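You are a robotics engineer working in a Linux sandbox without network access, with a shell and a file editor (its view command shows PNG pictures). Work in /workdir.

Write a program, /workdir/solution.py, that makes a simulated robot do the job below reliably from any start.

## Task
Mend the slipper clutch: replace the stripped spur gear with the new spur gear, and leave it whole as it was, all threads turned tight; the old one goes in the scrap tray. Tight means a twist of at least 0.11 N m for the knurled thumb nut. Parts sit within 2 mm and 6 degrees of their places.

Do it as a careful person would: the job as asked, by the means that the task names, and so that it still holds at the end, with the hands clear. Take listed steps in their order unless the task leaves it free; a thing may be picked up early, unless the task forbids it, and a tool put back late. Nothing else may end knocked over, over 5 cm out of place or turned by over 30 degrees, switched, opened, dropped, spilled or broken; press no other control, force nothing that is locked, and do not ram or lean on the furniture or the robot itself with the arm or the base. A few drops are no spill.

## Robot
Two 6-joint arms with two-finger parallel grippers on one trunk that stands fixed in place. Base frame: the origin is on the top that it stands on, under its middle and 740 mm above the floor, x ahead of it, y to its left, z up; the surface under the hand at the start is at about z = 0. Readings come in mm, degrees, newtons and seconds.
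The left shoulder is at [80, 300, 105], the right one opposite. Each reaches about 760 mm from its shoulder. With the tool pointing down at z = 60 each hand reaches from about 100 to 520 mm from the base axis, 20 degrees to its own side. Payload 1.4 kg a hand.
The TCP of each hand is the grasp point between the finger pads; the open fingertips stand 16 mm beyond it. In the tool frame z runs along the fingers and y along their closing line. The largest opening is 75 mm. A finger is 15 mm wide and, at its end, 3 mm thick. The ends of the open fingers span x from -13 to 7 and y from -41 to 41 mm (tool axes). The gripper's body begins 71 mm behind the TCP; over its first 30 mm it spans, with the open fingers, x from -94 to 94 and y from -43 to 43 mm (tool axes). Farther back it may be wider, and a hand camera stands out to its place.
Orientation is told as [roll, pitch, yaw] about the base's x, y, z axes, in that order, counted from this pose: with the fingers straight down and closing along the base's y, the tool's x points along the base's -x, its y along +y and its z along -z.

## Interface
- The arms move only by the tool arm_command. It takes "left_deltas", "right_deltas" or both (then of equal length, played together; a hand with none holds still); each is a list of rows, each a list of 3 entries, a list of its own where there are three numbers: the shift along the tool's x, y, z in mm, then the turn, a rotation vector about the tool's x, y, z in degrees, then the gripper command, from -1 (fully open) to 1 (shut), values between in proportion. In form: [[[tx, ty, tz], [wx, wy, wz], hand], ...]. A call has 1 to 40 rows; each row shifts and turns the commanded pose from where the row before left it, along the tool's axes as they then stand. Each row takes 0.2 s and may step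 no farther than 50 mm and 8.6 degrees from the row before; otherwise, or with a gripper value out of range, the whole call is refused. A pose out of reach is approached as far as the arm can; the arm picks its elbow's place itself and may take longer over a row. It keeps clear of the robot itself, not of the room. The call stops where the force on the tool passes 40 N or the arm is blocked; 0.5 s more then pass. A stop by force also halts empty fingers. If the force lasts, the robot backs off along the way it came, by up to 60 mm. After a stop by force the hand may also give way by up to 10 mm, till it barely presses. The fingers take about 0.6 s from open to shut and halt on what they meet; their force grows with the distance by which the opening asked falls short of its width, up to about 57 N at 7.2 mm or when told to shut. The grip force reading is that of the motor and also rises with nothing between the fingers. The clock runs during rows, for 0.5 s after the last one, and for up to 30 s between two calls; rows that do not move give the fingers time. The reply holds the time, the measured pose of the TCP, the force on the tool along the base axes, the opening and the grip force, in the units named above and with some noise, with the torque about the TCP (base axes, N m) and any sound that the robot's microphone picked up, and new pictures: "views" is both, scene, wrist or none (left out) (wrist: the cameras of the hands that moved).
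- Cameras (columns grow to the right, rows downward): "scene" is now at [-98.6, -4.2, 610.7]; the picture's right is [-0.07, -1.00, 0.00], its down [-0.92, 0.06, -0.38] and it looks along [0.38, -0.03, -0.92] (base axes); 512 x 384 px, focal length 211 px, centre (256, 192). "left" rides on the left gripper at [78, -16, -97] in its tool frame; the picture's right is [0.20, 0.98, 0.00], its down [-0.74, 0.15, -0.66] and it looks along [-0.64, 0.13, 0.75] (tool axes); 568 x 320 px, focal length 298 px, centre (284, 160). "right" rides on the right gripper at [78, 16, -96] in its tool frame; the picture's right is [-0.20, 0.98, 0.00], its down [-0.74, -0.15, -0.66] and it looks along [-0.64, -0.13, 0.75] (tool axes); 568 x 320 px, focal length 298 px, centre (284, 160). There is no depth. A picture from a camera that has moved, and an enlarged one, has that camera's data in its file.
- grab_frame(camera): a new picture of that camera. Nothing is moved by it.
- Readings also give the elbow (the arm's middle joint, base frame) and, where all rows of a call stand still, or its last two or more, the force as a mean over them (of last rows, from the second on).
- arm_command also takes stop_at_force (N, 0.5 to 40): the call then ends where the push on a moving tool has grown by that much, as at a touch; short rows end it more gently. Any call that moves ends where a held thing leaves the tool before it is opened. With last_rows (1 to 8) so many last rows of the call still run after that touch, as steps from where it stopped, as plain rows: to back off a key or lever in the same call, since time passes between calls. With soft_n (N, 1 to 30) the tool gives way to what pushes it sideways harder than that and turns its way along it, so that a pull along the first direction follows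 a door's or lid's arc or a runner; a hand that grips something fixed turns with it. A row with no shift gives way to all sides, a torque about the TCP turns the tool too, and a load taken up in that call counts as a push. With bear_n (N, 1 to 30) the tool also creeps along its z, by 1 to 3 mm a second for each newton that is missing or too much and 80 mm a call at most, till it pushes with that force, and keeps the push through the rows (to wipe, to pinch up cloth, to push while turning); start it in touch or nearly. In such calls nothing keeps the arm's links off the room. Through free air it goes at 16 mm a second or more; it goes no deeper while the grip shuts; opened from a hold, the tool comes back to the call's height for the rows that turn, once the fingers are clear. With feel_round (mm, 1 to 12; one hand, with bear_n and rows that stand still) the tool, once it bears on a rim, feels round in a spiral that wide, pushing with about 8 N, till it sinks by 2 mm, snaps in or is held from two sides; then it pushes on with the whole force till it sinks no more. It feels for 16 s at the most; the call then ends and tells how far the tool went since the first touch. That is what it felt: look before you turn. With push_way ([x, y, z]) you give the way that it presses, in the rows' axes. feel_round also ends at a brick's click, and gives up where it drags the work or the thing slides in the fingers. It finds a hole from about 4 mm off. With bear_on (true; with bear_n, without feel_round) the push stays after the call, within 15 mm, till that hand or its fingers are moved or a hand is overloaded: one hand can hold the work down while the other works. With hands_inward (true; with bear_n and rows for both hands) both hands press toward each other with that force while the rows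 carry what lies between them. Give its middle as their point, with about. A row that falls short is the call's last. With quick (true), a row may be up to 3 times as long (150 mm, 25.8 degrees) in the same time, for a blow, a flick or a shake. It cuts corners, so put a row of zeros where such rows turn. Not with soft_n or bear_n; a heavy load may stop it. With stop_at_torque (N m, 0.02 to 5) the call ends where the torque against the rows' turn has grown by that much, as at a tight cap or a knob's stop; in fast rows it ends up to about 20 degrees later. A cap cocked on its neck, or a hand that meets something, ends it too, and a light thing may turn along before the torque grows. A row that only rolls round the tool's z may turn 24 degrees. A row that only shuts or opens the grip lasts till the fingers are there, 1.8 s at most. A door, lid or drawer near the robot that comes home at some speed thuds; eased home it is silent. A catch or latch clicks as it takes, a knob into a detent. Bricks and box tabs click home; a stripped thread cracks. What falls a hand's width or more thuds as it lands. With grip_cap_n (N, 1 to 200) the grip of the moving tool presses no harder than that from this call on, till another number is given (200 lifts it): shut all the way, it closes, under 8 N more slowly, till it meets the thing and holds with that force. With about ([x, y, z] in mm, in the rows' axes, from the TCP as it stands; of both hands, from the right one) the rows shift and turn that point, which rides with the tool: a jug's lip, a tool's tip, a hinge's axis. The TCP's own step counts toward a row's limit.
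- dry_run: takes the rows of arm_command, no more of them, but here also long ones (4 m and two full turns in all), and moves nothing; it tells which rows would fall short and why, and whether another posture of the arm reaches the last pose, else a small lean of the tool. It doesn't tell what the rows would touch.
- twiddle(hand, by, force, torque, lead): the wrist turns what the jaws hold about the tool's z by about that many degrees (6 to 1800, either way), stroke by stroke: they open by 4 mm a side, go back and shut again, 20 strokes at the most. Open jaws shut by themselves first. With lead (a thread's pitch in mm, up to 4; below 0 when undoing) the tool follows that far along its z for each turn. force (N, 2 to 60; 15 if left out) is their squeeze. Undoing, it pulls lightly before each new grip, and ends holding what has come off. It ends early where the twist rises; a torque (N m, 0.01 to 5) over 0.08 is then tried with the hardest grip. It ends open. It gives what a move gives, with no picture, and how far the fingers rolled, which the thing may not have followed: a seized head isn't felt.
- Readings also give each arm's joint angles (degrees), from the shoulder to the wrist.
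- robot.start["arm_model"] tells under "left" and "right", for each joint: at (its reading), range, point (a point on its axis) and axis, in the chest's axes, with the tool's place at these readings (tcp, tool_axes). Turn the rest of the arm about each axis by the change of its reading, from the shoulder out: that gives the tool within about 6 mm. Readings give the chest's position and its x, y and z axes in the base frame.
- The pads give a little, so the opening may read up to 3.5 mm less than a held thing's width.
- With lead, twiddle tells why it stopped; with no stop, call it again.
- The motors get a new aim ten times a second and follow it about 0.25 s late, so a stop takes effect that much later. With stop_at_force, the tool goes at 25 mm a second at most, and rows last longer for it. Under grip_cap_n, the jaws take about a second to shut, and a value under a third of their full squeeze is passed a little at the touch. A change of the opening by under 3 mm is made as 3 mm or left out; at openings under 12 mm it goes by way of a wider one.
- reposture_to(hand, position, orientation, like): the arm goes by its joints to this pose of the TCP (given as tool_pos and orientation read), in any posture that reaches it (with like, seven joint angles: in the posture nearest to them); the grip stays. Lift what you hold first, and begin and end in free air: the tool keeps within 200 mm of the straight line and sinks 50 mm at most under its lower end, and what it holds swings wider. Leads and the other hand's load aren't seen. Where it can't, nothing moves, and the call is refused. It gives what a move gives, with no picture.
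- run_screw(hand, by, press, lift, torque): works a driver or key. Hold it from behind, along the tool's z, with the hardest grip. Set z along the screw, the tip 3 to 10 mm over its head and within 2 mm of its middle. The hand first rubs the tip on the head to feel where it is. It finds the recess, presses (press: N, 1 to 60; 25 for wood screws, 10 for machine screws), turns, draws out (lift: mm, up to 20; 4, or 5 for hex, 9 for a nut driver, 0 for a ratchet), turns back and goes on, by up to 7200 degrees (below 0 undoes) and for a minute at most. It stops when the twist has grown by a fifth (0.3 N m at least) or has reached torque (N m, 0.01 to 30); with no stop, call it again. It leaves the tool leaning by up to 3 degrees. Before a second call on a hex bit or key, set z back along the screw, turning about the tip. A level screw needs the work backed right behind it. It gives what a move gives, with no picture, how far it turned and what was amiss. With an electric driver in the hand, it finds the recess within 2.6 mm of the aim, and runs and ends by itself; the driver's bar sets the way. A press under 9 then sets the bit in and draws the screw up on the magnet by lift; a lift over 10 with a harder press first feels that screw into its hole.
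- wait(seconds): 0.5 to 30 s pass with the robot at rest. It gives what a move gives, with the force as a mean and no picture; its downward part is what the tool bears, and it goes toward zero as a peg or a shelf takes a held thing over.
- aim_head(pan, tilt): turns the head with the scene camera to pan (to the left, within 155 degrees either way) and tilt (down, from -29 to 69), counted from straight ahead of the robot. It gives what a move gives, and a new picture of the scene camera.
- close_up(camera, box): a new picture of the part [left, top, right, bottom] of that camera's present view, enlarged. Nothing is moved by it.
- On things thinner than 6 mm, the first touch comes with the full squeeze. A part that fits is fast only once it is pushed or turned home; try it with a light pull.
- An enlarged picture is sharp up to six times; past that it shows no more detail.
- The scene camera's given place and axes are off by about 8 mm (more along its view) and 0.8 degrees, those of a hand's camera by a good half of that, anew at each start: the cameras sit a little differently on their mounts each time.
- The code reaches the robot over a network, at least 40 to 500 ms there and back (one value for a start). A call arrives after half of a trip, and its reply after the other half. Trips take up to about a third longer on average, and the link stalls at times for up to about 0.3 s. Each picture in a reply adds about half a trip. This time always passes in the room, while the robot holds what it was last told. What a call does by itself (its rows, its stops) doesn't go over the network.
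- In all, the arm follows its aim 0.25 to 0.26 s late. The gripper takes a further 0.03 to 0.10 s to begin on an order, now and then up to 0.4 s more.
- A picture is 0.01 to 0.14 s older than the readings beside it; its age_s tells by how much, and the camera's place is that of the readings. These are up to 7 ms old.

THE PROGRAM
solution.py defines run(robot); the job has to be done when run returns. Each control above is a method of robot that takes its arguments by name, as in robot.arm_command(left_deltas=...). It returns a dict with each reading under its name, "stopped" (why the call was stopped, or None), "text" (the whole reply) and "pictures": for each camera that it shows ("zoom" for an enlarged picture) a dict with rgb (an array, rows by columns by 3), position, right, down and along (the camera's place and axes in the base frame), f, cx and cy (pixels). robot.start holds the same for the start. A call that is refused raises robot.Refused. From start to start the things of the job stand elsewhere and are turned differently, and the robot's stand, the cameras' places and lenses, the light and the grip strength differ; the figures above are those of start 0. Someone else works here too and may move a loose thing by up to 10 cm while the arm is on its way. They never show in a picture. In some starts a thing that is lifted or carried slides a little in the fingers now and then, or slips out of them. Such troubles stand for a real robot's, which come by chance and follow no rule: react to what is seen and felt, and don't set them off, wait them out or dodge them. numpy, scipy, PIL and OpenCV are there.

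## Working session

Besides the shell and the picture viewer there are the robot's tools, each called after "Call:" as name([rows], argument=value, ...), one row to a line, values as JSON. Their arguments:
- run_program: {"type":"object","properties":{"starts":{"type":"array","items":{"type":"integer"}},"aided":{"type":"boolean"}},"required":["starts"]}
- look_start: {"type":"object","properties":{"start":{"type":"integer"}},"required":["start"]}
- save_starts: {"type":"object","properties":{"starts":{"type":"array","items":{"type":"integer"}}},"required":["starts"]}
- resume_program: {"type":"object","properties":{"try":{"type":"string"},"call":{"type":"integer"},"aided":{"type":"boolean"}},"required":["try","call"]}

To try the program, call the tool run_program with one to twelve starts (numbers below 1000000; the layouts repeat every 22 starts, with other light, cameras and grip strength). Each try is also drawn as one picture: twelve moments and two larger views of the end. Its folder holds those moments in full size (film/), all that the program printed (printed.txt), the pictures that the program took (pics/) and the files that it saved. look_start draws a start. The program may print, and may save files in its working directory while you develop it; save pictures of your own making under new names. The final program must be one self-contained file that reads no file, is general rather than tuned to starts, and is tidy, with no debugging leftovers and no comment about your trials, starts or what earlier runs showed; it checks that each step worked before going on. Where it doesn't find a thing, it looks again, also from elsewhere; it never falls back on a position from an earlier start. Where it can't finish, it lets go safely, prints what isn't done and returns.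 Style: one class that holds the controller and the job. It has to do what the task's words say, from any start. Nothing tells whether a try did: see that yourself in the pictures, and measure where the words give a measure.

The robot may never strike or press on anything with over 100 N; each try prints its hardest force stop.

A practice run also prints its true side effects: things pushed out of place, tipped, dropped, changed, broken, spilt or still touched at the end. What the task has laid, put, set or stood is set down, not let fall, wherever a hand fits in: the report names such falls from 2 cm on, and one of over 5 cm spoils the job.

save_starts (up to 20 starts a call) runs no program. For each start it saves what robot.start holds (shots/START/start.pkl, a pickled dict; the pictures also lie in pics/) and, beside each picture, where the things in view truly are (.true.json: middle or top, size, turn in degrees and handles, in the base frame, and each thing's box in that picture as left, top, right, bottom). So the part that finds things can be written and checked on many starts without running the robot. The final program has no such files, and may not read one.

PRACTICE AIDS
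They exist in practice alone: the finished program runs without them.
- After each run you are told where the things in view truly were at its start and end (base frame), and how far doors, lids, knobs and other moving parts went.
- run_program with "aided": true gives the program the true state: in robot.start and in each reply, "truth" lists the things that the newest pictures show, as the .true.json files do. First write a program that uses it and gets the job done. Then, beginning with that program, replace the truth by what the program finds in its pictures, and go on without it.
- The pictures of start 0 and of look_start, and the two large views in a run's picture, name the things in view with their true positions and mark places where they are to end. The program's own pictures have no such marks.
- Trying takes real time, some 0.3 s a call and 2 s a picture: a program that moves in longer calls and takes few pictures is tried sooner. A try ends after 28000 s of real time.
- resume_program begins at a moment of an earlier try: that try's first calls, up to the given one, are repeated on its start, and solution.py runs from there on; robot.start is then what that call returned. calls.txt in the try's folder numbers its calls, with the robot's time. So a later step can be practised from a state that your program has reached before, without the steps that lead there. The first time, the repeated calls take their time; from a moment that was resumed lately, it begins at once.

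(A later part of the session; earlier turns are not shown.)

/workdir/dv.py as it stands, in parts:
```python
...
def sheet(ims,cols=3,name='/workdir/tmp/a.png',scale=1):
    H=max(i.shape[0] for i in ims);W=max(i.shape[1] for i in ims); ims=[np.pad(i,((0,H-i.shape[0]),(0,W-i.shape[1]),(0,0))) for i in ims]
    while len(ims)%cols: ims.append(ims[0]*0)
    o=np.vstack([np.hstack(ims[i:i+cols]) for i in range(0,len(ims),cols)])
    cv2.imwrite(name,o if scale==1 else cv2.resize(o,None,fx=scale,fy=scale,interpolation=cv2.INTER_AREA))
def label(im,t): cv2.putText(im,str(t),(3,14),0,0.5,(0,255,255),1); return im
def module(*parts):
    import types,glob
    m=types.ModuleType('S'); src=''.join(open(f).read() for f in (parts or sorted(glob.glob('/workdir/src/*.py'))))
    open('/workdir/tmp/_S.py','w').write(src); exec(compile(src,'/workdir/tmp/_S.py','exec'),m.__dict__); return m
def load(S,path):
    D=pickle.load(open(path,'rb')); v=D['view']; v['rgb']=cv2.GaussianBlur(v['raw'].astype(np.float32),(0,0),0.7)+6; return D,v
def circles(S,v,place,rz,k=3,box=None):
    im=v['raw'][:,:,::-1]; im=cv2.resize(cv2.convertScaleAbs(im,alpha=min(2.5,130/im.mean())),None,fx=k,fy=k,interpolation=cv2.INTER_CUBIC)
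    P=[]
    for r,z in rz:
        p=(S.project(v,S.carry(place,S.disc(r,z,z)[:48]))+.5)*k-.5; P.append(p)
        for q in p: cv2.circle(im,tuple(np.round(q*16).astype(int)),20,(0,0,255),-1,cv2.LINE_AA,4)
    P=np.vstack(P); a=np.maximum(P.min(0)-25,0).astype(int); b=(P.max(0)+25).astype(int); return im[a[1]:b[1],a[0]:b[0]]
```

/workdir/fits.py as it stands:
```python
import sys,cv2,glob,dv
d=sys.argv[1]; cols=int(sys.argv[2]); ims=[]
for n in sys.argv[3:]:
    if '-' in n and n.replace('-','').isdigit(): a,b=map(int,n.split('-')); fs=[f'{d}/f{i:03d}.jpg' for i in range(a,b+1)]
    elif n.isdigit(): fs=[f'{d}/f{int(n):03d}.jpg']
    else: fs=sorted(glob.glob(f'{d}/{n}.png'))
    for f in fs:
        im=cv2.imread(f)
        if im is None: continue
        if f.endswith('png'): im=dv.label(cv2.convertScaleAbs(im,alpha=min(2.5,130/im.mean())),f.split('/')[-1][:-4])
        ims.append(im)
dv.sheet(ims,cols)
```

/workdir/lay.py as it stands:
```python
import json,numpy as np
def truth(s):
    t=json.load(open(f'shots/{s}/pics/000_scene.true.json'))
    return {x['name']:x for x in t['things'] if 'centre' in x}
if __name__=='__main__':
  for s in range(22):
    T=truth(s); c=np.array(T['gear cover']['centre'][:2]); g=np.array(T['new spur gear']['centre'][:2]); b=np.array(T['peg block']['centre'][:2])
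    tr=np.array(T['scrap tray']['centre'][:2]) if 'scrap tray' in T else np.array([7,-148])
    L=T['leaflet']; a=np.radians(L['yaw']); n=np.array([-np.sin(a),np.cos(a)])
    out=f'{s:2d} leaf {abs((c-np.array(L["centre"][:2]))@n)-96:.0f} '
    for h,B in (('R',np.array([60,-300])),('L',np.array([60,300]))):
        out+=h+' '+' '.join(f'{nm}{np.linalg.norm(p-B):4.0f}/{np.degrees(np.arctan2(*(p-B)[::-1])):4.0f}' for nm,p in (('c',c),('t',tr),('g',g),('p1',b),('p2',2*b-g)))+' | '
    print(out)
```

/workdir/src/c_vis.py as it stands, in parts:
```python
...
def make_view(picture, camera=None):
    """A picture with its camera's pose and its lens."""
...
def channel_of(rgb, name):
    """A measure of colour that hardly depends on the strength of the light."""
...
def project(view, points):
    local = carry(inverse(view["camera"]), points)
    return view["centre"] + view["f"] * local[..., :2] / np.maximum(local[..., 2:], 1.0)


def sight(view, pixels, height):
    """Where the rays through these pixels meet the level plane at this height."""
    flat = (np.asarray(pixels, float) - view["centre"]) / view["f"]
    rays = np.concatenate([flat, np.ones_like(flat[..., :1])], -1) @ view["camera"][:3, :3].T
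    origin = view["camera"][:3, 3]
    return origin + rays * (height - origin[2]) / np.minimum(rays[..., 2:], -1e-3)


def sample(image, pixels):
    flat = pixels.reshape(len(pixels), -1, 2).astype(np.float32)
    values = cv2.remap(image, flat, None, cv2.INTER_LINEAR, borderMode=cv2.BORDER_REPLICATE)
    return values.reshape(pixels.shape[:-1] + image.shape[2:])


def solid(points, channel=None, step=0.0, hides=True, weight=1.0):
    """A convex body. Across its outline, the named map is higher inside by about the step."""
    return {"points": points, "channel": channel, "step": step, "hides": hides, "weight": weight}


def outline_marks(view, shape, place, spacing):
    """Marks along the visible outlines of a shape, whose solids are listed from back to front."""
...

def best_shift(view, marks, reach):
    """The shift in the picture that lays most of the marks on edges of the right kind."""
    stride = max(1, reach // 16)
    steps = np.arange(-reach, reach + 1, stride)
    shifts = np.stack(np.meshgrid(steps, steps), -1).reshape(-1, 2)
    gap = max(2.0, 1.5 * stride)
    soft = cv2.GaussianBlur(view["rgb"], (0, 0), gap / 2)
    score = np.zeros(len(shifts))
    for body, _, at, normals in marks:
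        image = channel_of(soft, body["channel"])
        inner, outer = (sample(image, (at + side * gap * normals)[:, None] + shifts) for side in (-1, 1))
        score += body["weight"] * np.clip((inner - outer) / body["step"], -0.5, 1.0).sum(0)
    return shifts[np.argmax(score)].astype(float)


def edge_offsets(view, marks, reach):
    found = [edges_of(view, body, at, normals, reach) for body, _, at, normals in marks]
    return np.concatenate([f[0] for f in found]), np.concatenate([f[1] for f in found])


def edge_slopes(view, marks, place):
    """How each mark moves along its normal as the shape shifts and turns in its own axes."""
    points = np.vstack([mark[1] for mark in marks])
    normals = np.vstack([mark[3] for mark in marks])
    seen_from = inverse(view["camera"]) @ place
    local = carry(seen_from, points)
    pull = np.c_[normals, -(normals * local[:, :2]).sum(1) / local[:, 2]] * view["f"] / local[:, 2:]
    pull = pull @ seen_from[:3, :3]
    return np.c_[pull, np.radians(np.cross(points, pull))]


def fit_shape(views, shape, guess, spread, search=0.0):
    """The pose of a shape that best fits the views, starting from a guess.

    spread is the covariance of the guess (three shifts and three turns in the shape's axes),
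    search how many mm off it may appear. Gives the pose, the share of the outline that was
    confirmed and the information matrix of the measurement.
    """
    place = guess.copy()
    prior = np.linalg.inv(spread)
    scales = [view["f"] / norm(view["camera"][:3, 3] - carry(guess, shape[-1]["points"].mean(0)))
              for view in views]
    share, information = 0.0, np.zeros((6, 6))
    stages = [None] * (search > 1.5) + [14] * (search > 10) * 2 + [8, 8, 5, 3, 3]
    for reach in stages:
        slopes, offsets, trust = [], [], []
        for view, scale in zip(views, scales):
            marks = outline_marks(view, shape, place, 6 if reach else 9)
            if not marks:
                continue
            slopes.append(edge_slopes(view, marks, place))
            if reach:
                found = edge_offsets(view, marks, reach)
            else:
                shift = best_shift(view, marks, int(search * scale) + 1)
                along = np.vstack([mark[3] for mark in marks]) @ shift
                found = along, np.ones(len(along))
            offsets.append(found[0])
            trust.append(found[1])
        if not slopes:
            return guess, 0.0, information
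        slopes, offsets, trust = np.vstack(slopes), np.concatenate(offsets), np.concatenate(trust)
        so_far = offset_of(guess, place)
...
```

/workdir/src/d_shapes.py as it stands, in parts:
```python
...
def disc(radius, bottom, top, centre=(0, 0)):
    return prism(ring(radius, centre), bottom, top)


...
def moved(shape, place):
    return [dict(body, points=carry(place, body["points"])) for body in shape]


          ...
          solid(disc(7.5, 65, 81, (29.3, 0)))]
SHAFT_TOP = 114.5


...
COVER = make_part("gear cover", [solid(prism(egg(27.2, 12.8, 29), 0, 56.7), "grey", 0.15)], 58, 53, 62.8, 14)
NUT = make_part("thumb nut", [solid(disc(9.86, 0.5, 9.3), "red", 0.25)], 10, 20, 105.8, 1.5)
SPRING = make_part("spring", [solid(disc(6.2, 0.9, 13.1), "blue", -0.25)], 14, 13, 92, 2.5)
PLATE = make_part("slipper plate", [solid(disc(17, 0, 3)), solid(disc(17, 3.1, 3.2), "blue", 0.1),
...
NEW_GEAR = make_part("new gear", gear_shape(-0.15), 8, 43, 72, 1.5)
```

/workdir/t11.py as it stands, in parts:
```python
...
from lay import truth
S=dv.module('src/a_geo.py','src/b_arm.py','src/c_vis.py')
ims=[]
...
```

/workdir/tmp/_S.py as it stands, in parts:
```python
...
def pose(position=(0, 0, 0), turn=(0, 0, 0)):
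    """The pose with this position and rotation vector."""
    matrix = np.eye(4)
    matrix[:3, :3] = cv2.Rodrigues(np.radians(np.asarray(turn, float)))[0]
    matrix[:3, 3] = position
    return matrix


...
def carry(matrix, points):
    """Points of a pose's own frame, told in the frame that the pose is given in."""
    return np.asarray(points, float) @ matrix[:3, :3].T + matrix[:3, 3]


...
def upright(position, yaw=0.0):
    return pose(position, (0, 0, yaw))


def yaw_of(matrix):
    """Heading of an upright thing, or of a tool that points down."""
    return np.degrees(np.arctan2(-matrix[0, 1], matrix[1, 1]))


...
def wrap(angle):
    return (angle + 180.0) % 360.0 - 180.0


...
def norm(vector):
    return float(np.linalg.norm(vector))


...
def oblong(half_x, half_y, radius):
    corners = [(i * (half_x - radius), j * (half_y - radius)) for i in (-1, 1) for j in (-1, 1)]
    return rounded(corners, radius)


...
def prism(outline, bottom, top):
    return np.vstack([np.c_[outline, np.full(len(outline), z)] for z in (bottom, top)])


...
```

View /workdir/tmp/a.png

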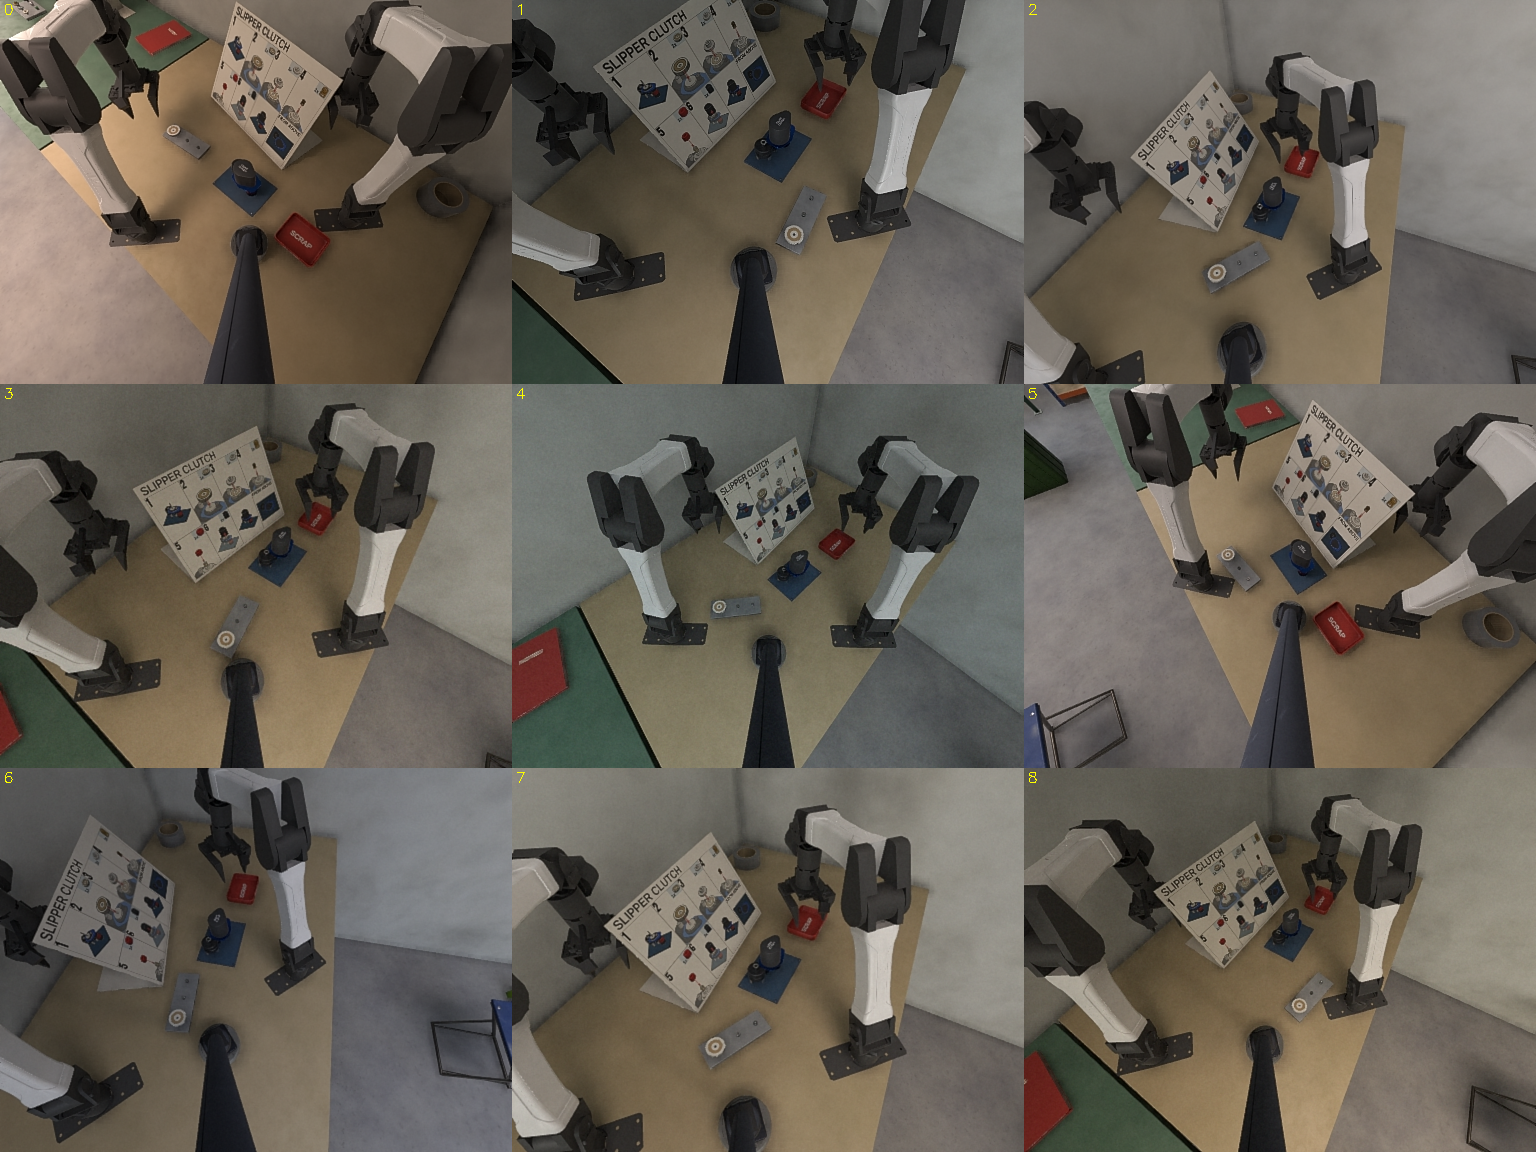

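```bash
cd /workdir && grep -h -o "\['[^]]*\]$" runs/*/log.txt | sed 's/[0-9.-]\+/N/g' | sort | uniq -c | sort -rn | cut -c1-600; grep -h "reach" runs/*/printed.txt | cut -c1-500 | head -5; python3 lay.py | cut -c1-200
```

```text
      3 ['every row is in reach']
      2 ['stopped in row N (right hand): the torque grew by the amount asked; the commanded pose is now the measured one']
      1 ['heard: snap']
      1 ['heard: pop']
      1 ['fingers rolled: N', 'strokes: N']
right hand would fall short: row 1 (row 1: joint 4 at its end (1 is at the shoulder); short by 398.0 mm and 0.0 degrees; no clear posture reaches the last pose from here)
    t=job.leant_to_reach(tool_pose((*(arm.landmarks['clutch'][:2,3]-back*u(b+dy)),z),b+dy,lean)); job.move(t); job.settle(t)
  File "solution.py", line 492, in leant_to_reach
    raise Trouble("a place is out of reach")
<run_path>.Trouble: a place is out of reach
 0 leaf 128 R c 322/  68 t 161/ 109 g 641/  57 p1 590/  58 p2 538/  59 | L c 326/ -68 t 451/ -97 g 352/ -10 p1 330/ -18 p2 314/ -27 | 
 1 leaf 159 R c 307/  32 t 407/  -2 g 194/  90 p1 166/  76 p2 152/  57 | L c 508/ -59 t 734/ -56 g 406/ -90 p1 441/ -85 p2 479/ -80 | 
 2 leaf 137 R c 276/  20 t 415/ -11 g 330/  68 p1 286/  63 p2 244/  56 | L c 570/ -63 t 794/ -59 g 317/ -67 p1 368/ -69 p2 420/ -71 | 
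 3 leaf 121 R c 322/  24 t 444/  -6 g 332/  82 p1 312/  73 p2 299/  64 | L c 556/ -58 t 783/ -56 g 275/ -80 p1 314/ -74 p2 356/ -68 | 
 4 leaf 143 R c 300/  42 t 372/   4 g 473/  80 p1 424/  78 p2 375/  75 | L c 459/ -61 t 685/ -57 g 158/ -58 p1 207/ -64 p2 257/ -68 | 
 5 leaf 96 R c 322/  68 t 161/ 109 g 553/  79 p1 506/  82 p2 461/  85 | L c 326/ -68 t 451/ -97 g 119/ -28 p1 124/ -53 p2 147/ -73 | 
 6 leaf 179 R c 258/  30 t 374/  -7 g 365/  80 p1 344/  72 p2 330/  64 | L c 522/ -65 t 745/ -60 g 248/ -75 p1 291/ -69 p2 337/ -65 | 
 7 leaf 127 R c 322/  24 t 444/  -6 g 346/  71 p1 305/  65 p2 268/  58 | L c 556/ -58 t 783/ -56 g 295/ -68 p1 347/ -68 p2 399/ -69 | 
 8 leaf 117 R c 322/  24 t 444/  -6 g 179/  82 p1 144/  69 p2 121/  49 | L c 556/ -58 t 783/ -56 g 424/ -87 p1 469/ -84 p2 515/ -81 | 
 9 leaf 187 R c 322/  24 t 444/  -6 g 234/  73 p1 190/  66 p2 151/  54 | L c 556/ -58 t 783/ -56 g 382/ -80 p1 434/ -80 p2 486/ -79 | 
10 leaf 102 R c 322/  24 t 444/  -6 g 146/  54 p1 130/  34 p2 134/  12 | L c 556/ -58 t 783/ -56 g 488/ -80 p1 538/ -78 p2 588/ -77 | 
11 leaf 166 R c 322/  68 t 161/ 109 g 566/  65 p1 539/  70 p2 517/  75 | L c 326/ -68 t 451/ -97 g 253/ -20 p1 208/ -27 p2 168/ -37 | 
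12 leaf 178 R c 276/  20 t 415/ -11 g 174/  91 p1 149/  75 p2 139/  55 | L c 570/ -63 t 794/ -59 g 426/ -91 p1 458/ -85 p2 493/ -81 | 
13 leaf 179 R c 276/  20 t 415/ -11 g 364/  70 p1 321/  65 p2 282/  58 | L c 570/ -63 t 794/ -59 g 288/ -64 p1 339/ -66 p2 391/ -67 | 
14 leaf 140 R c 322/  24 t 444/  -6 g 357/  71 p1 343/  63 p2 338/  54 | L c 556/ -58 t 783/ -56 g 288/ -66 p1 335/ -62 p2 383/ -59 | 
15 leaf 189 R c 322/  24 t 444/  -6 g 369/  72 p1 369/  64 p2 375/  56 | L c 556/ -58 t 783/ -56 g 276/ -65 p1 316/ -59 p2 359/ -54 | 
16 leaf 187 R c 322/  68 t 161/ 109 g 607/  54 p1 555/  54 p2 502/  53 | L c 326/ -68 t 451/ -97 g 369/ -17 p1 361/ -25 p2 360/ -33 | 
17 leaf 134 R c 322/  24 t 444/  -6 g 159/  75 p1 129/  59 p2 115/  35 | L c 556/ -58 t 783/ -56 g 448/ -85 p1 495/ -82 p2 542/ -80 | 
18 leaf 152 R c 322/  68 t 161/ 109 g 601/  65 p1 562/  68 p2 525/  72 | L c 326/ -68 t 451/ -97 g 264/ -12 p1 225/ -21 p2 193/ -32 | 
19 leaf 189 R c 258/  30 t 374/  -7 g 383/  79 p1 359/  71 p2 342/  63 | L c 522/ -65 t 745/ -60 g 237/ -71 p1 284/ -66 p2 333/ -62 | 
20 leaf 203 R c 322/  24 t 444/  -6 g 155/  56 p1 129/  37 p2 122/  13 | L c 556/ -58 t 783/ -56 g 480/ -80 p1 532/ -79 p2 584/ -78 | 
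21 leaf 101 R c 322/  68 t 161/ 109 g 549/  80 p1 497/  80 p2 444/  80 | L c 326/ -68 t 451/ -97 g 111/ -32 p1 141/ -52 p2 182/ -64 | 
```

```bash
cd /workdir && python3 - <<'EOF'
import pickle,json,numpy as np
for s in range(0,26):
    d=pickle.load(open(f'shots/{s}/start.pkl','rb')); p=d['pictures']['scene']
    print(s,d['head pan, tilt'],round(p['f']),np.round(p['position']),d['left_tool_pos'],d['left_orientation'],d['right_tool_pos'],d['right_orientation'])
print(d.keys()); print(json.load(open('shots/1/pics/000_scene.true.json')))
EOF
```

```text
0 [-3.9, 67.5] 211 [-99.  -4. 611.] [399.4, 298.3, 117.8] [-0.2, -0.5, 0.2] [307.0, -299.2, 130.8] [-0.1, 0.0, -0.2]
1 [-11.7, 64.8] 256 [-96. -13. 614.] [306.5, 297.9, 139.9] [-0.2, 0.2, 0.1] [399.0, -298.0, 130.9] [0.2, -0.3, -0.1]
2 [-23.4, 50.6] 244 [-84. -33. 632.] [388.1, 220.0, 135.1] [-0.2, 0.0, -0.2] [398.5, -297.8, 131.1] [0.2, -0.1, -0.2]
3 [-10.2, 57.4] 232 [-86. -13. 623.] [307.3, 298.0, 131.0] [-0.1, 0.0, 0.1] [399.1, -298.2, 130.7] [0.1, -0.2, -0.1]
4 [1.2, 59.5] 191 [-88.   1. 620.] [388.2, 219.6, 131.8] [-0.2, 0.0, -0.1] [397.6, -297.8, 131.0] [0.2, 0.0, -0.1]
5 [11.5, 68.8] 193 [-102.   12.  609.] [398.2, 297.8, 133.0] [-0.2, -0.1, 0.1] [308.3, -298.4, 130.5] [0.1, -0.3, -0.2]
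6 [-34.8, 61.9] 222 [-103.  -40.  617.] [388.1, 219.7, 133.1] [-0.1, 0.0, -0.2] [397.9, -297.9, 131.1] [0.1, 0.0, -0.2]
7 [-18.0, 51.1] 265 [-82. -26. 632.] [387.4, 219.6, 140.7] [-0.2, 0.1, -0.2] [398.8, -297.9, 130.7] [0.1, -0.2, -0.1]
8 [-13.4, 60.2] 199 [-90. -17. 619.] [386.9, 220.2, 144.4] [0.0, 0.3, -0.3] [398.5, -298.0, 130.9] [0.2, -0.1, 0.0]
9 [-39.8, 64.4] 214 [-109.  -42.  614.] [306.6, 297.8, 134.1] [-0.2, 0.1, 0.1] [397.1, -298.2, 131.3] [0.1, 0.2, -0.1]
10 [-26.9, 51.3] 235 [-87. -37. 631.] [305.8, 297.9, 131.3] [-0.2, 0.3, 0.1] [399.0, -297.9, 130.5] [0.3, -0.3, 0.5]
11 [-3.7, 69.9] 244 [-102.   -4.  608.] [399.9, 297.9, 114.4] [-0.2, -0.5, 0.1] [306.1, -297.9, 180.6] [0.3, -28.3, -0.2]
12 [-17.3, 60.1] 259 [-91. -21. 619.] [388.9, 218.9, 132.5] [-0.3, -0.2, -0.3] [397.0, -297.8, 131.5] [0.2, 0.2, -0.2]
13 [-28.2, 64.3] 203 [-102.  -31.  614.] [389.8, 219.1, 131.0] [-0.3, -0.3, -0.2] [398.5, -298.1, 130.7] [0.2, -0.1, -0.2]
14 [-23.8, 57.3] 251 [-91. -30. 623.] [386.4, 220.0, 144.6] [-0.1, 0.4, -0.2] [398.8, -298.1, 131.0] [0.1, -0.1, -0.2]
15 [-1.2, 53.0] 214 [-80.  -2. 629.] [306.9, 297.8, 134.2] [-0.2, 0.1, 0.0] [398.1, -297.9, 130.9] [0.1, -0.1, -0.2]
16 [1.5, 65.5] 202 [-96.   2. 613.] [397.0, 297.7, 144.2] [-0.2, 0.2, 0.1] [307.0, -298.2, 180.8] [0.1, -28.6, -0.1]
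17 [-16.8, 54.8] 231 [-85. -23. 626.] [387.4, 219.9, 143.7] [-0.1, 0.2, -0.1] [398.7, -298.0, 130.6] [0.1, -0.2, -0.2]
18 [0.3, 69.2] 204 [-101.    0.  609.] [398.0, 297.7, 138.4] [-0.1, 0.1, 0.1] [398.5, -298.6, 181.1] [0.2, -28.7, -0.2]
19 [-36.2, 60.2] 194 [-102.  -42.  619.] [298.3, 242.4, 147.2] [-0.1, 0.5, -0.1] [397.5, -298.0, 129.6] [0.1, 0.5, -0.2]
20 [-43.2, 54.2] 211 [-102.  -54.  627.] [307.8, 297.9, 124.1] [-0.1, -0.2, 0.1] [400.2, -297.6, 131.0] [0.3, -0.6, 0.0]
21 [-13.5, 68.8] 199 [-102.  -14.  609.] [398.7, 297.8, 125.0] [-0.2, -0.2, 0.1] [307.3, -298.2, 130.7] [0.1, 0.0, -0.2]
22 [-10.0, 63.9] 205 [-94. -12. 615.] [399.3, 297.8, 117.8] [-0.2, -0.4, 0.2] [307.0, -298.9, 130.6] [-0.1, 0.0, -0.2]
23 [-10.4, 60.1] 234 [-89. -13. 619.] [306.5, 298.1, 139.8] [-0.2, 0.2, 0.1] [398.8, -298.0, 130.9] [0.2, -0.3, -0.1]
24 [-16.0, 56.4] 191 [-87. -21. 624.] [388.1, 219.7, 135.2] [-0.2, 0.0, -0.2] [398.6, -297.8, 130.6] [0.2, -0.1, -0.2]
25 [-26.2, 60.1] 262 [-96. -32. 619.] [307.4, 298.2, 131.2] [-0.1, 0.0, 0.1] [398.9, -298.3, 130.8] [0.1, -0.2, -0.1]
dict_keys(['stopped', 'text', 'clock', 'left_tool_pos', 'left_orientation', 'left_ft_force', 'left_ft_torque', 'left_gripper_width', 'left_finger_force', 'left_joint angles', 'left_elbow', 'right_tool_pos', 'right_orientation', 'right_ft_force', 'right_ft_torque', 'right_gripper_width', 'right_finger_force', 'right_joint angles', 'right_elbow', 'chest position', 'chest axes', 'head pan, tilt', 'pictures', 'arm_model'])
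{'time_s': 0.0, 'things': [{'name': 'new spur gear', 'centre': [60.0, -106.0, 24.0], 'size': [43.0, 43.0, 8.0], 'yaw': -39.0, 'tilt': 0, 'foot_top_z': [20.0, 28.0], 'box': [272, 225, 292, 245]}, {'name': 'gear cover', 'centre': [320.0, -136.0, 92.0], 'size': [68.0, 53.0, 58.0], 'yaw': -45.0, 'tilt': 0, 'foot_top_z': [63.0, 121.0], 'box': [257, 110, 279, 145]}, {'name': 'scrap tray', 'top': [467.0, -311.0, 4.0], 'size': [124.0, 94.0], 'yaw': -45.0}, {'name': 'scrap tray', 'centre': [467.0, -311.0, 13.0], 'size': [130.0, 100.0, 25.0], 'yaw': -45.0, 'tilt': 0, 'foot_top_z': [0.0, 25.0], 'box': [288, 78, 335, 119]}, {'name': 'leaflet', 'centre': [509.0, 35.0, 133.0], 'size': [420.0, 193.0, 265.0], 'yaw': -48.0, 'tilt': 0, 'foot_top_z': [0.0, 265.0], 'box': [81, 0, 264, 173]}, {'name': 'peg block', 'centre': [101.0, -139.0, 13.0], 'size': [170.0, 64.0, 25.0], 'yaw': -39.0, 'tilt': 0, 'foot_top_z': [0.0, 25.0], 'box': [264, 186, 315, 255]}]}
```

```bash
cd /workdir && ls runs/013_start1/*.png runs/014_start1/*.png runs/012_start1/*.png | xargs -n1 basename | tr '\n' ' '; python3 fits.py runs/013_start1 3 '*tray*' '*_t2' '*old*'
```

```text
cover_low.png cover_t1.png cover_t2.png cover_up.png film.png pull07.png pull08.png pull09.png pull10.png film.png gear_grip.png gear_on.png gear_up.png new0.png new1.png new2.png new3.png nut_low.png nut_t1.png nut_t2.png nut_up.png nut_up2.png plate_grip.png plate_low.png plate_on.png plate_t1.png plate_t2.png plate_up.png spring_grip.png spring_low.png spring_on.png spring_t1.png spring_t2.png spring_up.png tray1.png tray2.png tray3.png film.png new_grip.png new_on.png 
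```

View /workdir/tmp/a.png

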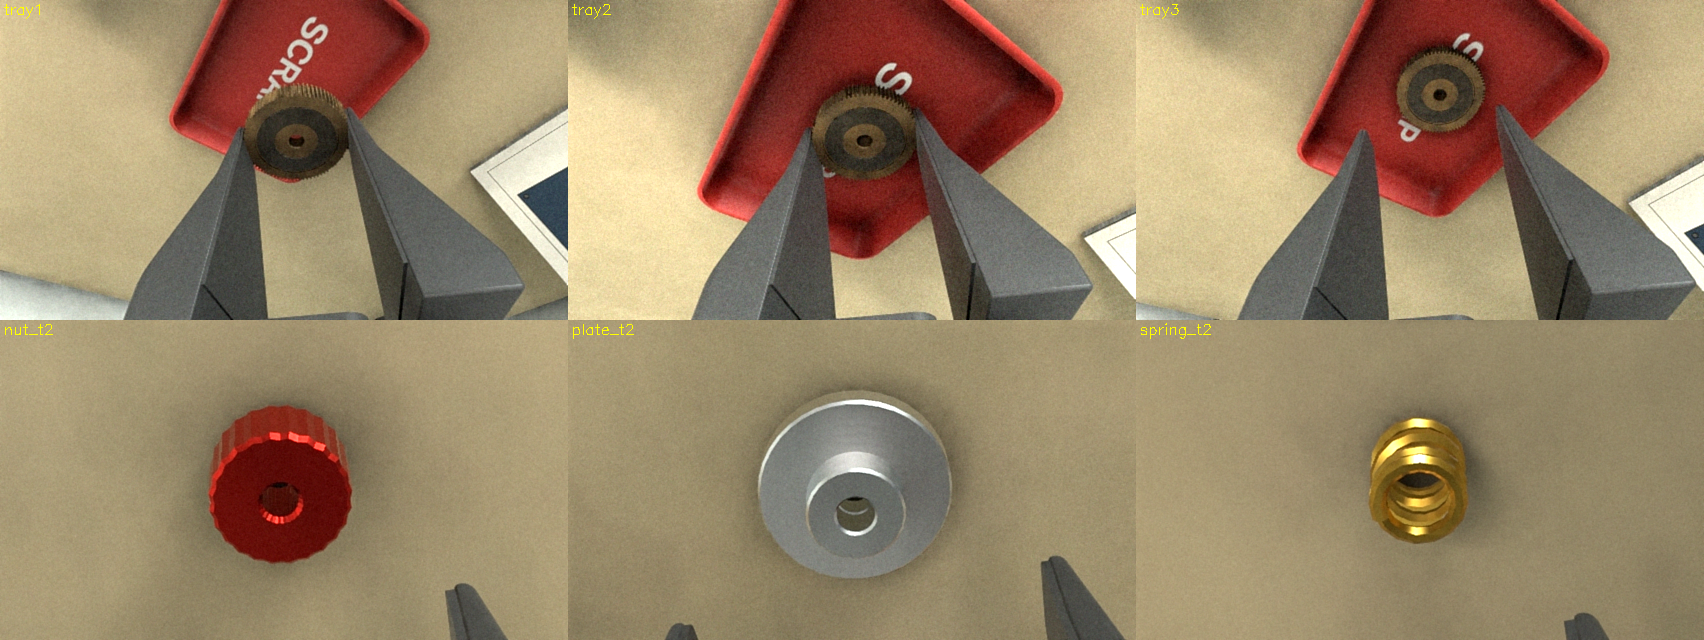

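```bash
cd /workdir && grep -h "f0\|INHAND" runs/015_start1/log.txt | cut -c1-130 | sed 's/learn<sight_//' | head -60; cat ba.py | head -40
```

```text
[211 348s] f021 landmark<run share 1.00 moved [-1.67 -1.41  0.07 -0.01  0.01  0.07]
[214 352s] f022 landmark<fetch share 0.95 moved [-0.31 -0.1   0.32  0.03 -0.02  0.02]
[216 353s] f023 landmark<fetch share 0.80 moved [-0.26 -0.02  0.02 -0.   -0.08 -0.07]
[224 362s] f024 inhand<fetch<run share 0.94 moved [-0.12  0.18  0.46 -0.78 -0.36  0.  ]
[224 362s] INHAND [ 0.53 -0.02 16.41] axis [ 0.    0.01 -1.  ]
[226 366s] f025 landmark<sight_clutch share 0.84 moved [-0.65  1.01 -0.54  0.12 -0.01  0.23]
[227 366s] f026 inhand<run<<module> share 0.90 moved [-0.03  0.    0.06  0.1  -0.08 -0.  ]
[227 366s] INHAND [ 0.54  0.   16.35] axis [ 0.01  0.01 -1.  ]
[237 376s] f027 landmark<sight_clutch share 0.81 moved [ 0.95 -0.73  0.13 -0.04 -0.14 -0.14]
[240 382s] f028 landmark<fetch share 0.94 moved [-0.26 -0.35  1.2   0.28 -0.06 -0.03]
[242 383s] f029 landmark<fetch share 0.96 moved [-0.32  0.32  1.15  0.09 -0.07 -0.03]
[248 390s] f030 inhand<fetch<run share 0.81 moved [-0.35 -0.04  0.57 -0.25 -0.24 -0.  ]
[248 390s] INHAND [ 0.89 -0.06 22.16] axis [-0.    0.01 -1.  ]
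[250 394s] f031 landmark<sight_clutch share 0.98 moved [-0.78 -0.1  -0.47 -0.04  0.18  0.02]
[251 394s] f032 inhand<run<<module> share 0.69 moved [ 0.15  0.21 -0.44  0.01 -0.34 -0.  ]
[251 394s] INHAND [ 0.64 -0.21 22.61] axis [-0.    0.01 -1.  ]
[259 404s] f033 landmark<sight_clutch share 0.76 moved [-0.08 -0.19 -0.1  -0.03  0.07 -0.06]
[262 410s] f034 landmark<fetch share 0.66 moved [ 0.23 -0.99 -0.22  0.01  0.   -0.01]
[264 411s] f035 landmark<fetch share 0.55 moved [ 0.02  0.89  0.07  0.1  -0.01  0.  ]
[272 419s] f036 inhand<fetch<run share 0.44 moved [ 0.12 -0.01  0.06 -0.2   0.23  0.  ]
[272 419s] INHAND [ 0.06 -0.16 17.42] axis [-0. -0. -1.]
[274 424s] f037 landmark<sight_clutch share 0.80 moved [-0.75  0.12 -0.04  0.01  0.04  0.12]
[275 424s] f038 inhand<run<<module> share 0.32 moved [ 0.28 -0.12 -0.19  0.5   0.69  0.  ]
[275 424s] INHAND [ 0.08 -0.36 17.6 ] axis [ 0.   -0.02 -1.  ]
[284 434s] f039 landmark<sight_clutch share 0.76 moved [ 0.26 -0.53  0.21 -0.08  0.04 -0.06]
[287 439s] f040 landmark<fetch share 0.97 moved [-0.17 -0.97 -0.17 -0.   -0.   -0.05]
[289 440s] f041 landmark<fetch share 0.84 moved [-0.11 -0.43  0.11  0.06 -0.01 -0.05]
[297 449s] f042 inhand<fetch<run share 0.99 moved [-1.25 -3.2   0.37  0.56 -0.05  0.  ]
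[297 449s] INHAND [ 0.65  0.11 16.66] axis [-0.01 -0.02 -1.  ]
[299 455s] f043 landmark<sight_clutch share 0.68 moved [ 1.08  0.3  -0.48 -0.04 -0.12 -0.13]
[300 455s] f044 inhand<run<<module> share 0.99 moved [-0.04  0.    0.08 -0.1   0.34  0.  ]
[300 455s] INHAND [ 0.72  0.07 16.58] axis [-0.01 -0.02 -1.  ]
import numpy as np
def bundle(S,groups,names,prior,iters=5,spread=(10,10,10,3,3,3),reach=5,verbose=True):
    """groups: [views, place, modelfn]; refines names (dict) jointly with the poses."""
    keys=list(names); m=np.array([names[k] for k in keys],float); m0=m.copy(); W=np.array([1/prior.get(k,2.0)**2 for k in keys])
    for it in range(iters):
        H=np.diag(W); g=W*(m0-m); allr=[]; back=[]; cache={}
        for G in groups:
            vs,T,fn=G[:3]
            if fn not in cache:
                cache[fn]=(fn(dict(zip(keys,m))),[fn(dict(zip(keys,m+0.05*np.eye(len(m))[j]))) for j in range(len(m))])
            shape,alts=cache[fn]
            r=[];Jm=[];Jp=[]
            for v in vs:
                for mk in S.outline_marks(v,shape,T,6):
                    off,tr=S.edge_offsets(v,[mk],reach); i=[j for j,b in enumerate(shape) if b is mk[0]][0]; ok=tr>0.3
                    if not ok.any(): continue
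                    P=mk[2][ok]; d=lambda pts:S.outside_by(S.hull_of(S.project(v,S.carry(T,pts))),P); d0=d(shape[i]['points'])
                    J=np.zeros((ok.sum(),len(m)))
                    for j,a in enumerate(alts):
                        if a[i]['points'].shape!=shape[i]['points'].shape or np.abs(a[i]['points']-shape[i]['points']).max()>1e-9: J[:,j]=(d0-d(a[i]['points']))/0.05
                    r.append(off[ok]);Jm.append(J);Jp.append(S.edge_slopes(v,[mk],T)[ok])
            if not r: back.append(None); continue
            r=np.concatenate(r);Jm=np.vstack(Jm);Jp=np.vstack(Jp); w=1/(1+(r/(2.5 if it<2 else 1.0))**2); allr.append(r)
            sp=G[3] if len(G)>3 else spread
            A=np.linalg.inv(Jp.T@(Jp*w[:,None])+np.diag(1/np.square(sp))); B=Jp.T@(Jm*w[:,None]); bp=Jp.T@(w*r)
            H+=Jm.T@(Jm*w[:,None])-B.T@A@B; g+=Jm.T@(w*r)-B.T@A@bp; back.append((A,B,bp))
        dm=np.linalg.solve(H,g); m+=dm
        for G,b in zip(groups,back):
            if b: d=b[0]@(b[2]-b[1]@dm); G[1]=G[1]@S.pose(d[:3],d[3:])
        if verbose: print('median',np.median(np.abs(np.concatenate(allr))).round(3),end='; ')
    print(); return {k:round(float(v),2) for k,v in zip(keys,m)}
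```

```bash
cd /workdir && cat > t14.py <<'EOF'
import dv,numpy as np,cv2
S=dv.module(); ims=[]
np.set_printoptions(precision=2,suppress=True)
for n in (34,35,36,38):
    D,v=dv.load(S,f'runs/015_start1/f{n:03d}.pkl')
    ims.append(dv.circles(S,v,D['place'],[(6.2,0.9),(6.2,13.1)],k=4))
for n in ('spring_t1','spring_t2','spring_on','spring_up'):
    D,v=dv.load(S,f'runs/013_start1/{n}.pkl')
    ims.append(dv.circles(S,v,D['place'],[(6.2,0.9),(6.2,13.1)],k=4))
dv.sheet(ims,4,scale=0.6)
EOF
python3 t14.py
```

```text
(no output)
```

View /workdir/tmp/a.png

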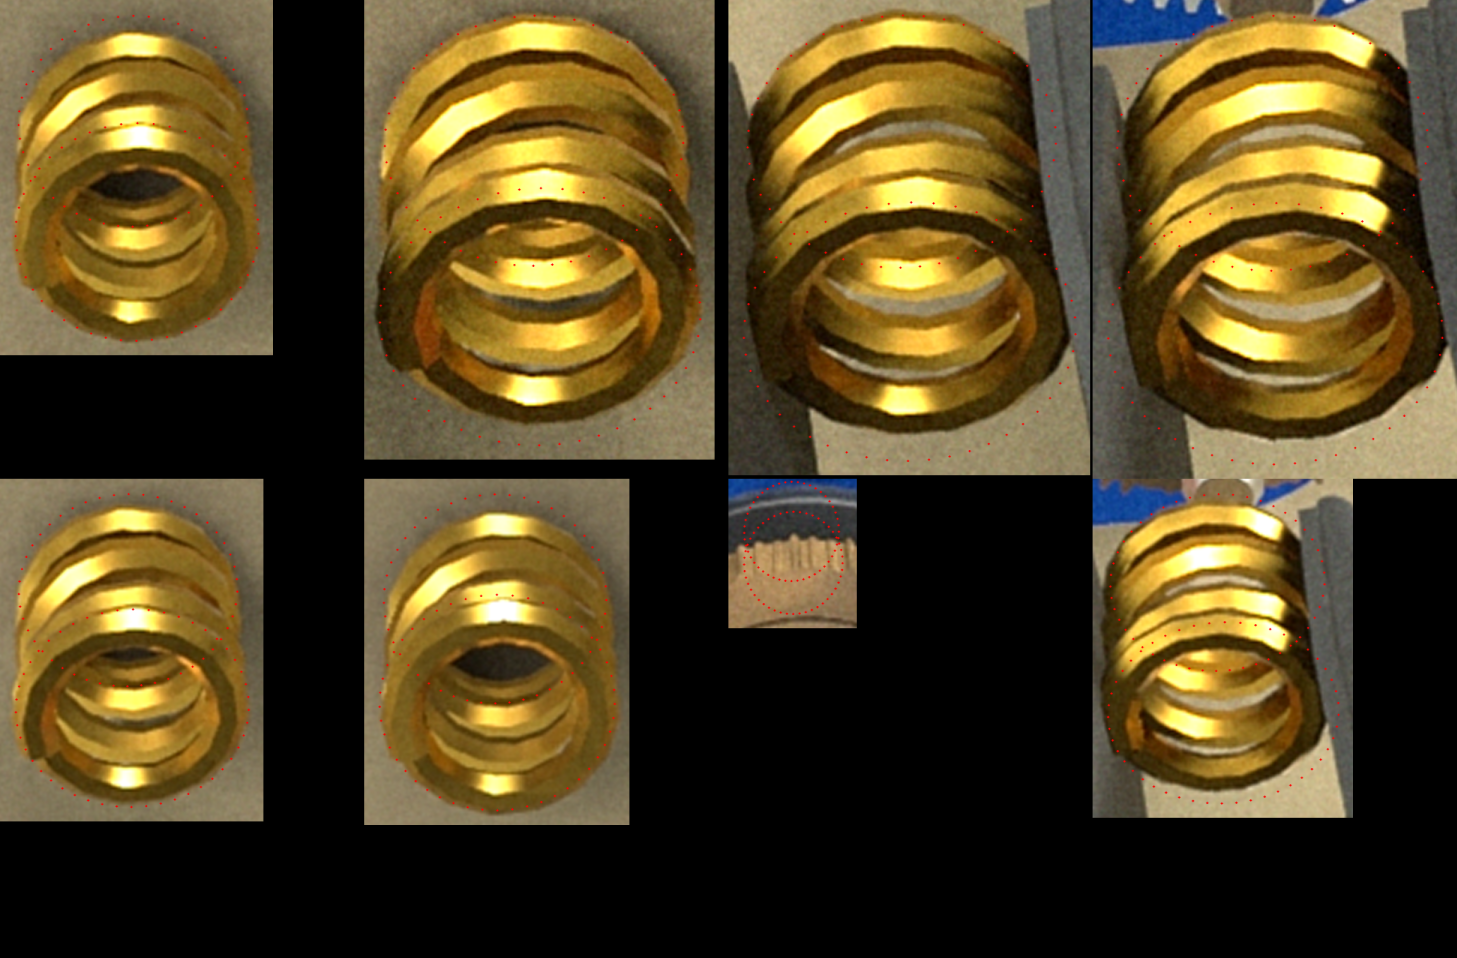

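```bash
cd /workdir && python3 - <<'EOF'
import re
s=open('src/c_vis.py').read()
old=s[s.index('def best_shift'):s.index('def edge_offsets')]
new='''def best_shift(view, marks, reach):
    """The shift in the picture that lays most marks on edges of the right kind, and their number."""
    stride = max(1, reach // 16)
    steps = np.arange(-reach, reach + 1, stride)
    shifts = np.stack(np.meshgrid(steps, steps), -1).reshape(-1, 2)
    gap = 1.5 * stride
    score = np.zeros(len(shifts))
    for body, _, at, normals in marks:
        key = body["channel"], stride
        if key not in view:
            view[key] = channel_of(cv2.GaussianBlur(view["rgb"], (0, 0), gap / 2.5), body["channel"])
        inner, outer = (sample(view[key], (at + side * gap * normals)[:, None] + shifts) for side in (-1, 1))
        score += np.clip((inner - outer) / body["step"], -0.5, 1.0).sum(0)
    return shifts[np.argmax(score)].astype(float), score.max()


def scale_at(view, point):
    """Pixels to the mm."""
    return view["f"] / norm(view["camera"][:3, 3] - point)


def likely_places(view, shape, guesses, search):
    """Slide a shape up to search mm from each guess. Gives the places found, the likeliest first."""
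    found = []
    for guess in guesses:
        middle = carry(guess, middle_of(shape))
        marks = outline_marks(view, shape, guess, 9)
        count = sum(len(mark[1]) for mark in marks)
        if count >= 12:
            shift, score = best_shift(view, marks, int(search * scale_at(view, middle)) + 1)
            slid = sight(view, project(view, middle) + shift, middle[2]) - middle
            found.append((score / (count + 12), pose(slid) @ guess))
    found.sort(key=lambda entry: -entry[0])
    return found


def middle_of(shape):
    return np.vstack([body["points"] for body in shape if body["channel"]]).mean(0)


'''
s=s.replace(old,new)
s=s.replace('''    scales = [view["f"] / norm(view["camera"][:3, 3] - carry(guess, shape[-1]["points"].mean(0)))
              for view in views]
''','''    scales = [scale_at(view, carry(guess, middle_of(shape))) for view in views]
''').replace("shift = best_shift(view, marks, int(search * scale) + 1)","shift = best_shift(view, marks, int(search * scale) + 1)[0]")
open('src/c_vis.py','w').write(s)
s=open('src/d_shapes.py').read()
s=s.replace('SHAFT_TOP = 114.5','SHAFT_TOP = 114.5\nTRAY = [solid(prism(oblong(65, 50, 12), 0, 25), "red", 0.25)]').replace('disc(6.2, 0.9, 13.1)','disc(6.15, 1.5, 12.3)')
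open('src/d_shapes.py','w').write(s)
EOF
cat > t15.py <<'EOF'
import dv,numpy as np,cv2,pickle,lay,time,sys
S=dv.module(); np.set_printoptions(precision=2,suppress=True)
def grid(step): return [(x,y) for x in np.arange(-100,620,step) for y in np.arange(-520,521,step) if min(np.hypot(x-60,y-300),np.hypot(x-60,y+300))<520]
def distinct(f,n=3):
    o=[]
    for sc,p in f:
        if all(np.linalg.norm(p[:2,3]-q[:2,3])>45 for _,q in o): o.append((sc,p))
        if len(o)==n: break
    return o
for s in map(int,sys.argv[1:]):
    d=pickle.load(open(f'shots/{s}/start.pkl','rb')); v=S.make_view(d['pictures']['scene']); T=lay.truth(s); out=f'{s:2d} '
    c=T['gear cover']; C=S.upright((*c['centre'][:2],0),c['yaw'])@S.pose((-7.4,0,0))
    for name,shape,z,yaws,tr,ty in (('clutch',S.CLUTCH+S.moved(S.COVER.shape,S.pose((0,0,62.8))),0,range(0,360,15),C[:2,3],c['yaw']),('tray',S.TRAY,0,range(0,180,15),T.get('scrap tray',{'centre':[7,-148]})['centre'][:2],T.get('scrap tray',{'yaw':0})['yaw']),('gear',S.NEW_GEAR.shape,20,[0],T['new spur gear']['centre'][:2],0)):
        t0=time.time(); f=distinct(S.likely_places(v,shape,[S.upright((x,y,z),a) for x,y in grid(90) for a in yaws],55))
        out+=f'| {name} {time.time()-t0:.1f}s '+' '.join(f'{sc:.2f}/{np.linalg.norm(p[:2,3]-tr):.0f}' for sc,p in f)+f' dy{S.wrap(S.yaw_of(f[0][1])-ty):.0f} '
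    print(out,flush=True)
EOF
(python3 t15.py $(seq 0 12) > tmp/o1.txt & python3 t15.py $(seq 13 25) > tmp/o2.txt; wait); cat tmp/o1.txt tmp/o2.txt
```

```text
 0 | clutch 15.5s 0.60/15 0.32/230 0.30/272 dy0 | tray 1.8s 0.58/14 0.19/49 0.19/71 dy-180 | gear 0.3s 0.32/299 0.30/512 0.26/288 dy0 
 1 | clutch 24.4s 0.71/8 0.34/75 0.32/374 dy0 | tray 3.3s 0.62/4 0.22/82 0.15/65 dy-180 | gear 0.4s 0.60/6 0.35/377 0.29/479 dy0 
 2 | clutch 17.2s 0.74/18 0.33/317 0.33/42 dy0 | tray 2.4s 0.63/20 0.23/39 0.20/96 dy-180 | gear 0.3s 0.48/16 0.26/236 0.25/519 dy0 
 3 | clutch 18.5s 0.66/3 0.33/327 0.32/177 dy0 | tray 2.2s 0.53/5 0.21/70 0.20/61 dy-180 | gear 0.5s 0.50/3 0.30/482 0.28/444 dy0 
 4 | clutch 14.9s 0.63/5 0.35/65 0.30/72 dy0 | tray 1.8s 0.63/7 0.23/42 0.23/62 dy-180 | gear 0.3s 0.27/4 0.24/474 0.24/340 dy0 
 5 | clutch 17.4s 0.65/7 0.32/237 0.31/58 dy0 | tray 1.7s 0.61/9 0.24/46 0.20/74 dy-180 | gear 0.3s 0.31/344 0.27/479 0.27/395 dy0 
 6 | clutch 18.2s 0.63/11 0.34/87 0.32/59 dy0 | tray 2.5s 0.63/15 0.21/68 0.21/61 dy-180 | gear 0.3s 0.40/15 0.30/410 0.27/271 dy0 
 7 | clutch 20.2s 0.67/8 0.33/326 0.33/530 dy0 | tray 2.2s 0.54/13 0.20/65 0.18/71 dy-180 | gear 0.3s 0.56/8 0.34/444 0.30/464 dy0 
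 8 | clutch 18.6s 0.62/16 0.31/259 0.31/72 dy0 | tray 2.9s 0.55/16 0.19/63 0.18/91 dy-180 | gear 0.3s 0.44/15 0.30/386 0.29/431 dy0 
 9 | clutch 18.7s 0.62/8 0.35/83 0.34/565 dy0 | tray 2.5s 0.57/11 0.21/72 0.19/69 dy-180 | gear 0.5s 0.37/8 0.32/429 0.28/400 dy0 
10 | clutch 18.5s 0.61/12 0.35/84 0.34/71 dy0 | tray 1.9s 0.58/8 0.22/49 0.21/72 dy-180 | gear 0.5s 0.44/13 0.33/343 0.32/357 dy0 
11 | clutch 19.7s 0.62/23 0.31/86 0.30/216 dy0 | tray 2.6s 0.64/17 0.15/65 0.14/67 dy-180 | gear 0.5s 0.41/351 0.37/37 0.35/417 dy0 
12 | clutch 18.6s 0.68/12 0.31/46 0.31/331 dy0 | tray 3.1s 0.62/13 0.19/76 0.18/54 dy-180 | gear 0.4s 0.59/12 0.32/416 0.30/520 dy0 
13 | clutch 14.5s 0.67/16 0.32/335 0.30/65 dy0 | tray 1.6s 0.65/16 0.23/59 0.23/46 dy-180 | gear 0.3s 0.30/16 0.25/271 0.24/339 dy0 
14 | clutch 19.4s 0.73/6 0.32/331 0.32/80 dy0 | tray 3.2s 0.57/9 0.23/70 0.20/60 dy-180 | gear 0.5s 0.63/4 0.30/448 0.26/342 dy0 
15 | clutch 23.3s 0.71/13 0.34/180 0.32/331 dy0 | tray 3.5s 0.53/12 0.22/67 0.19/52 dy-180 | gear 0.3s 0.46/10 0.31/461 0.28/486 dy0 
16 | clutch 17.5s 0.62/21 0.32/38 0.31/76 dy0 | tray 1.8s 0.63/28 0.23/76 0.19/65 dy-180 | gear 0.4s 0.32/361 0.29/580 0.27/277 dy0 
17 | clutch 17.4s 0.68/6 0.33/80 0.30/316 dy0 | tray 2.4s 0.56/3 0.21/62 0.18/60 dy-180 | gear 0.4s 0.52/13 0.28/543 0.26/374 dy0 
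18 | clutch 18.5s 0.70/7 0.32/247 0.32/184 dy0 | tray 1.8s 0.66/11 0.24/36 0.24/65 dy45 | gear 0.3s 0.39/338 0.32/468 0.30/561 dy0 
19 | clutch 17.2s 0.68/13 0.34/371 0.32/81 dy0 | tray 1.8s 0.67/18 0.22/73 0.21/63 dy-180 | gear 0.3s 0.38/12 0.25/466 0.24/487 dy0 
20 | clutch 14.7s 0.68/12 0.33/77 0.32/475 dy0 | tray 2.1s 0.58/14 0.17/53 0.16/71 dy-180 | gear 0.4s 0.32/13 0.25/220 0.25/419 dy0 
21 | clutch 18.4s 0.67/8 0.33/230 0.31/63 dy0 | tray 1.7s 0.62/11 0.24/51 0.24/52 dy-180 | gear 0.3s 0.40/2 0.36/383 0.32/391 dy0 
22 | clutch 20.2s 0.63/8 0.33/60 0.33/234 dy0 | tray 2.4s 0.57/12 0.26/51 0.23/69 dy-180 | gear 0.4s 0.34/315 0.31/357 0.31/527 dy0 
23 | clutch 21.2s 0.69/17 0.31/74 0.30/352 dy0 | tray 2.2s 0.56/19 0.22/80 0.21/92 dy-180 | gear 0.4s 0.52/12 0.29/459 0.29/247 dy0 
24 | clutch 15.3s 0.66/2 0.33/321 0.31/286 dy0 | tray 1.8s 0.62/1 0.20/67 0.20/77 dy-180 | gear 0.3s 0.28/4 0.26/425 0.23/518 dy0 
25 | clutch 19.0s 0.72/6 0.32/580 0.32/563 dy0 | tray 2.1s 0.55/5 0.20/67 0.18/86 dy-180 | gear 0.3s 0.59/6 0.35/437 0.34/471 dy0 
```

```bash
cd /workdir && cat > t16.py <<'EOF'
import dv,numpy as np,cv2,pickle,lay
ims=[]
for s in (0,5,11,16,18,22,4,24,13,20,1,14):
    d=pickle.load(open(f'shots/{s}/start.pkl','rb')); im=d['pictures']['scene']['rgb'][:,:,::-1]; b=lay.truth(s)['new spur gear']['box']; cx,cy=(b[0]+b[2])//2,(b[1]+b[3])//2
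    im=cv2.convertScaleAbs(im,alpha=min(2.5,115/im.mean()))
    ims.append(dv.label(cv2.resize(im[cy-20:cy+20,cx-20:cx+20],None,fx=6,fy=6,interpolation=cv2.INTER_NEAREST),s))
dv.sheet(ims,6)
EOF
python3 t16.py
```

```text
(no output)
```

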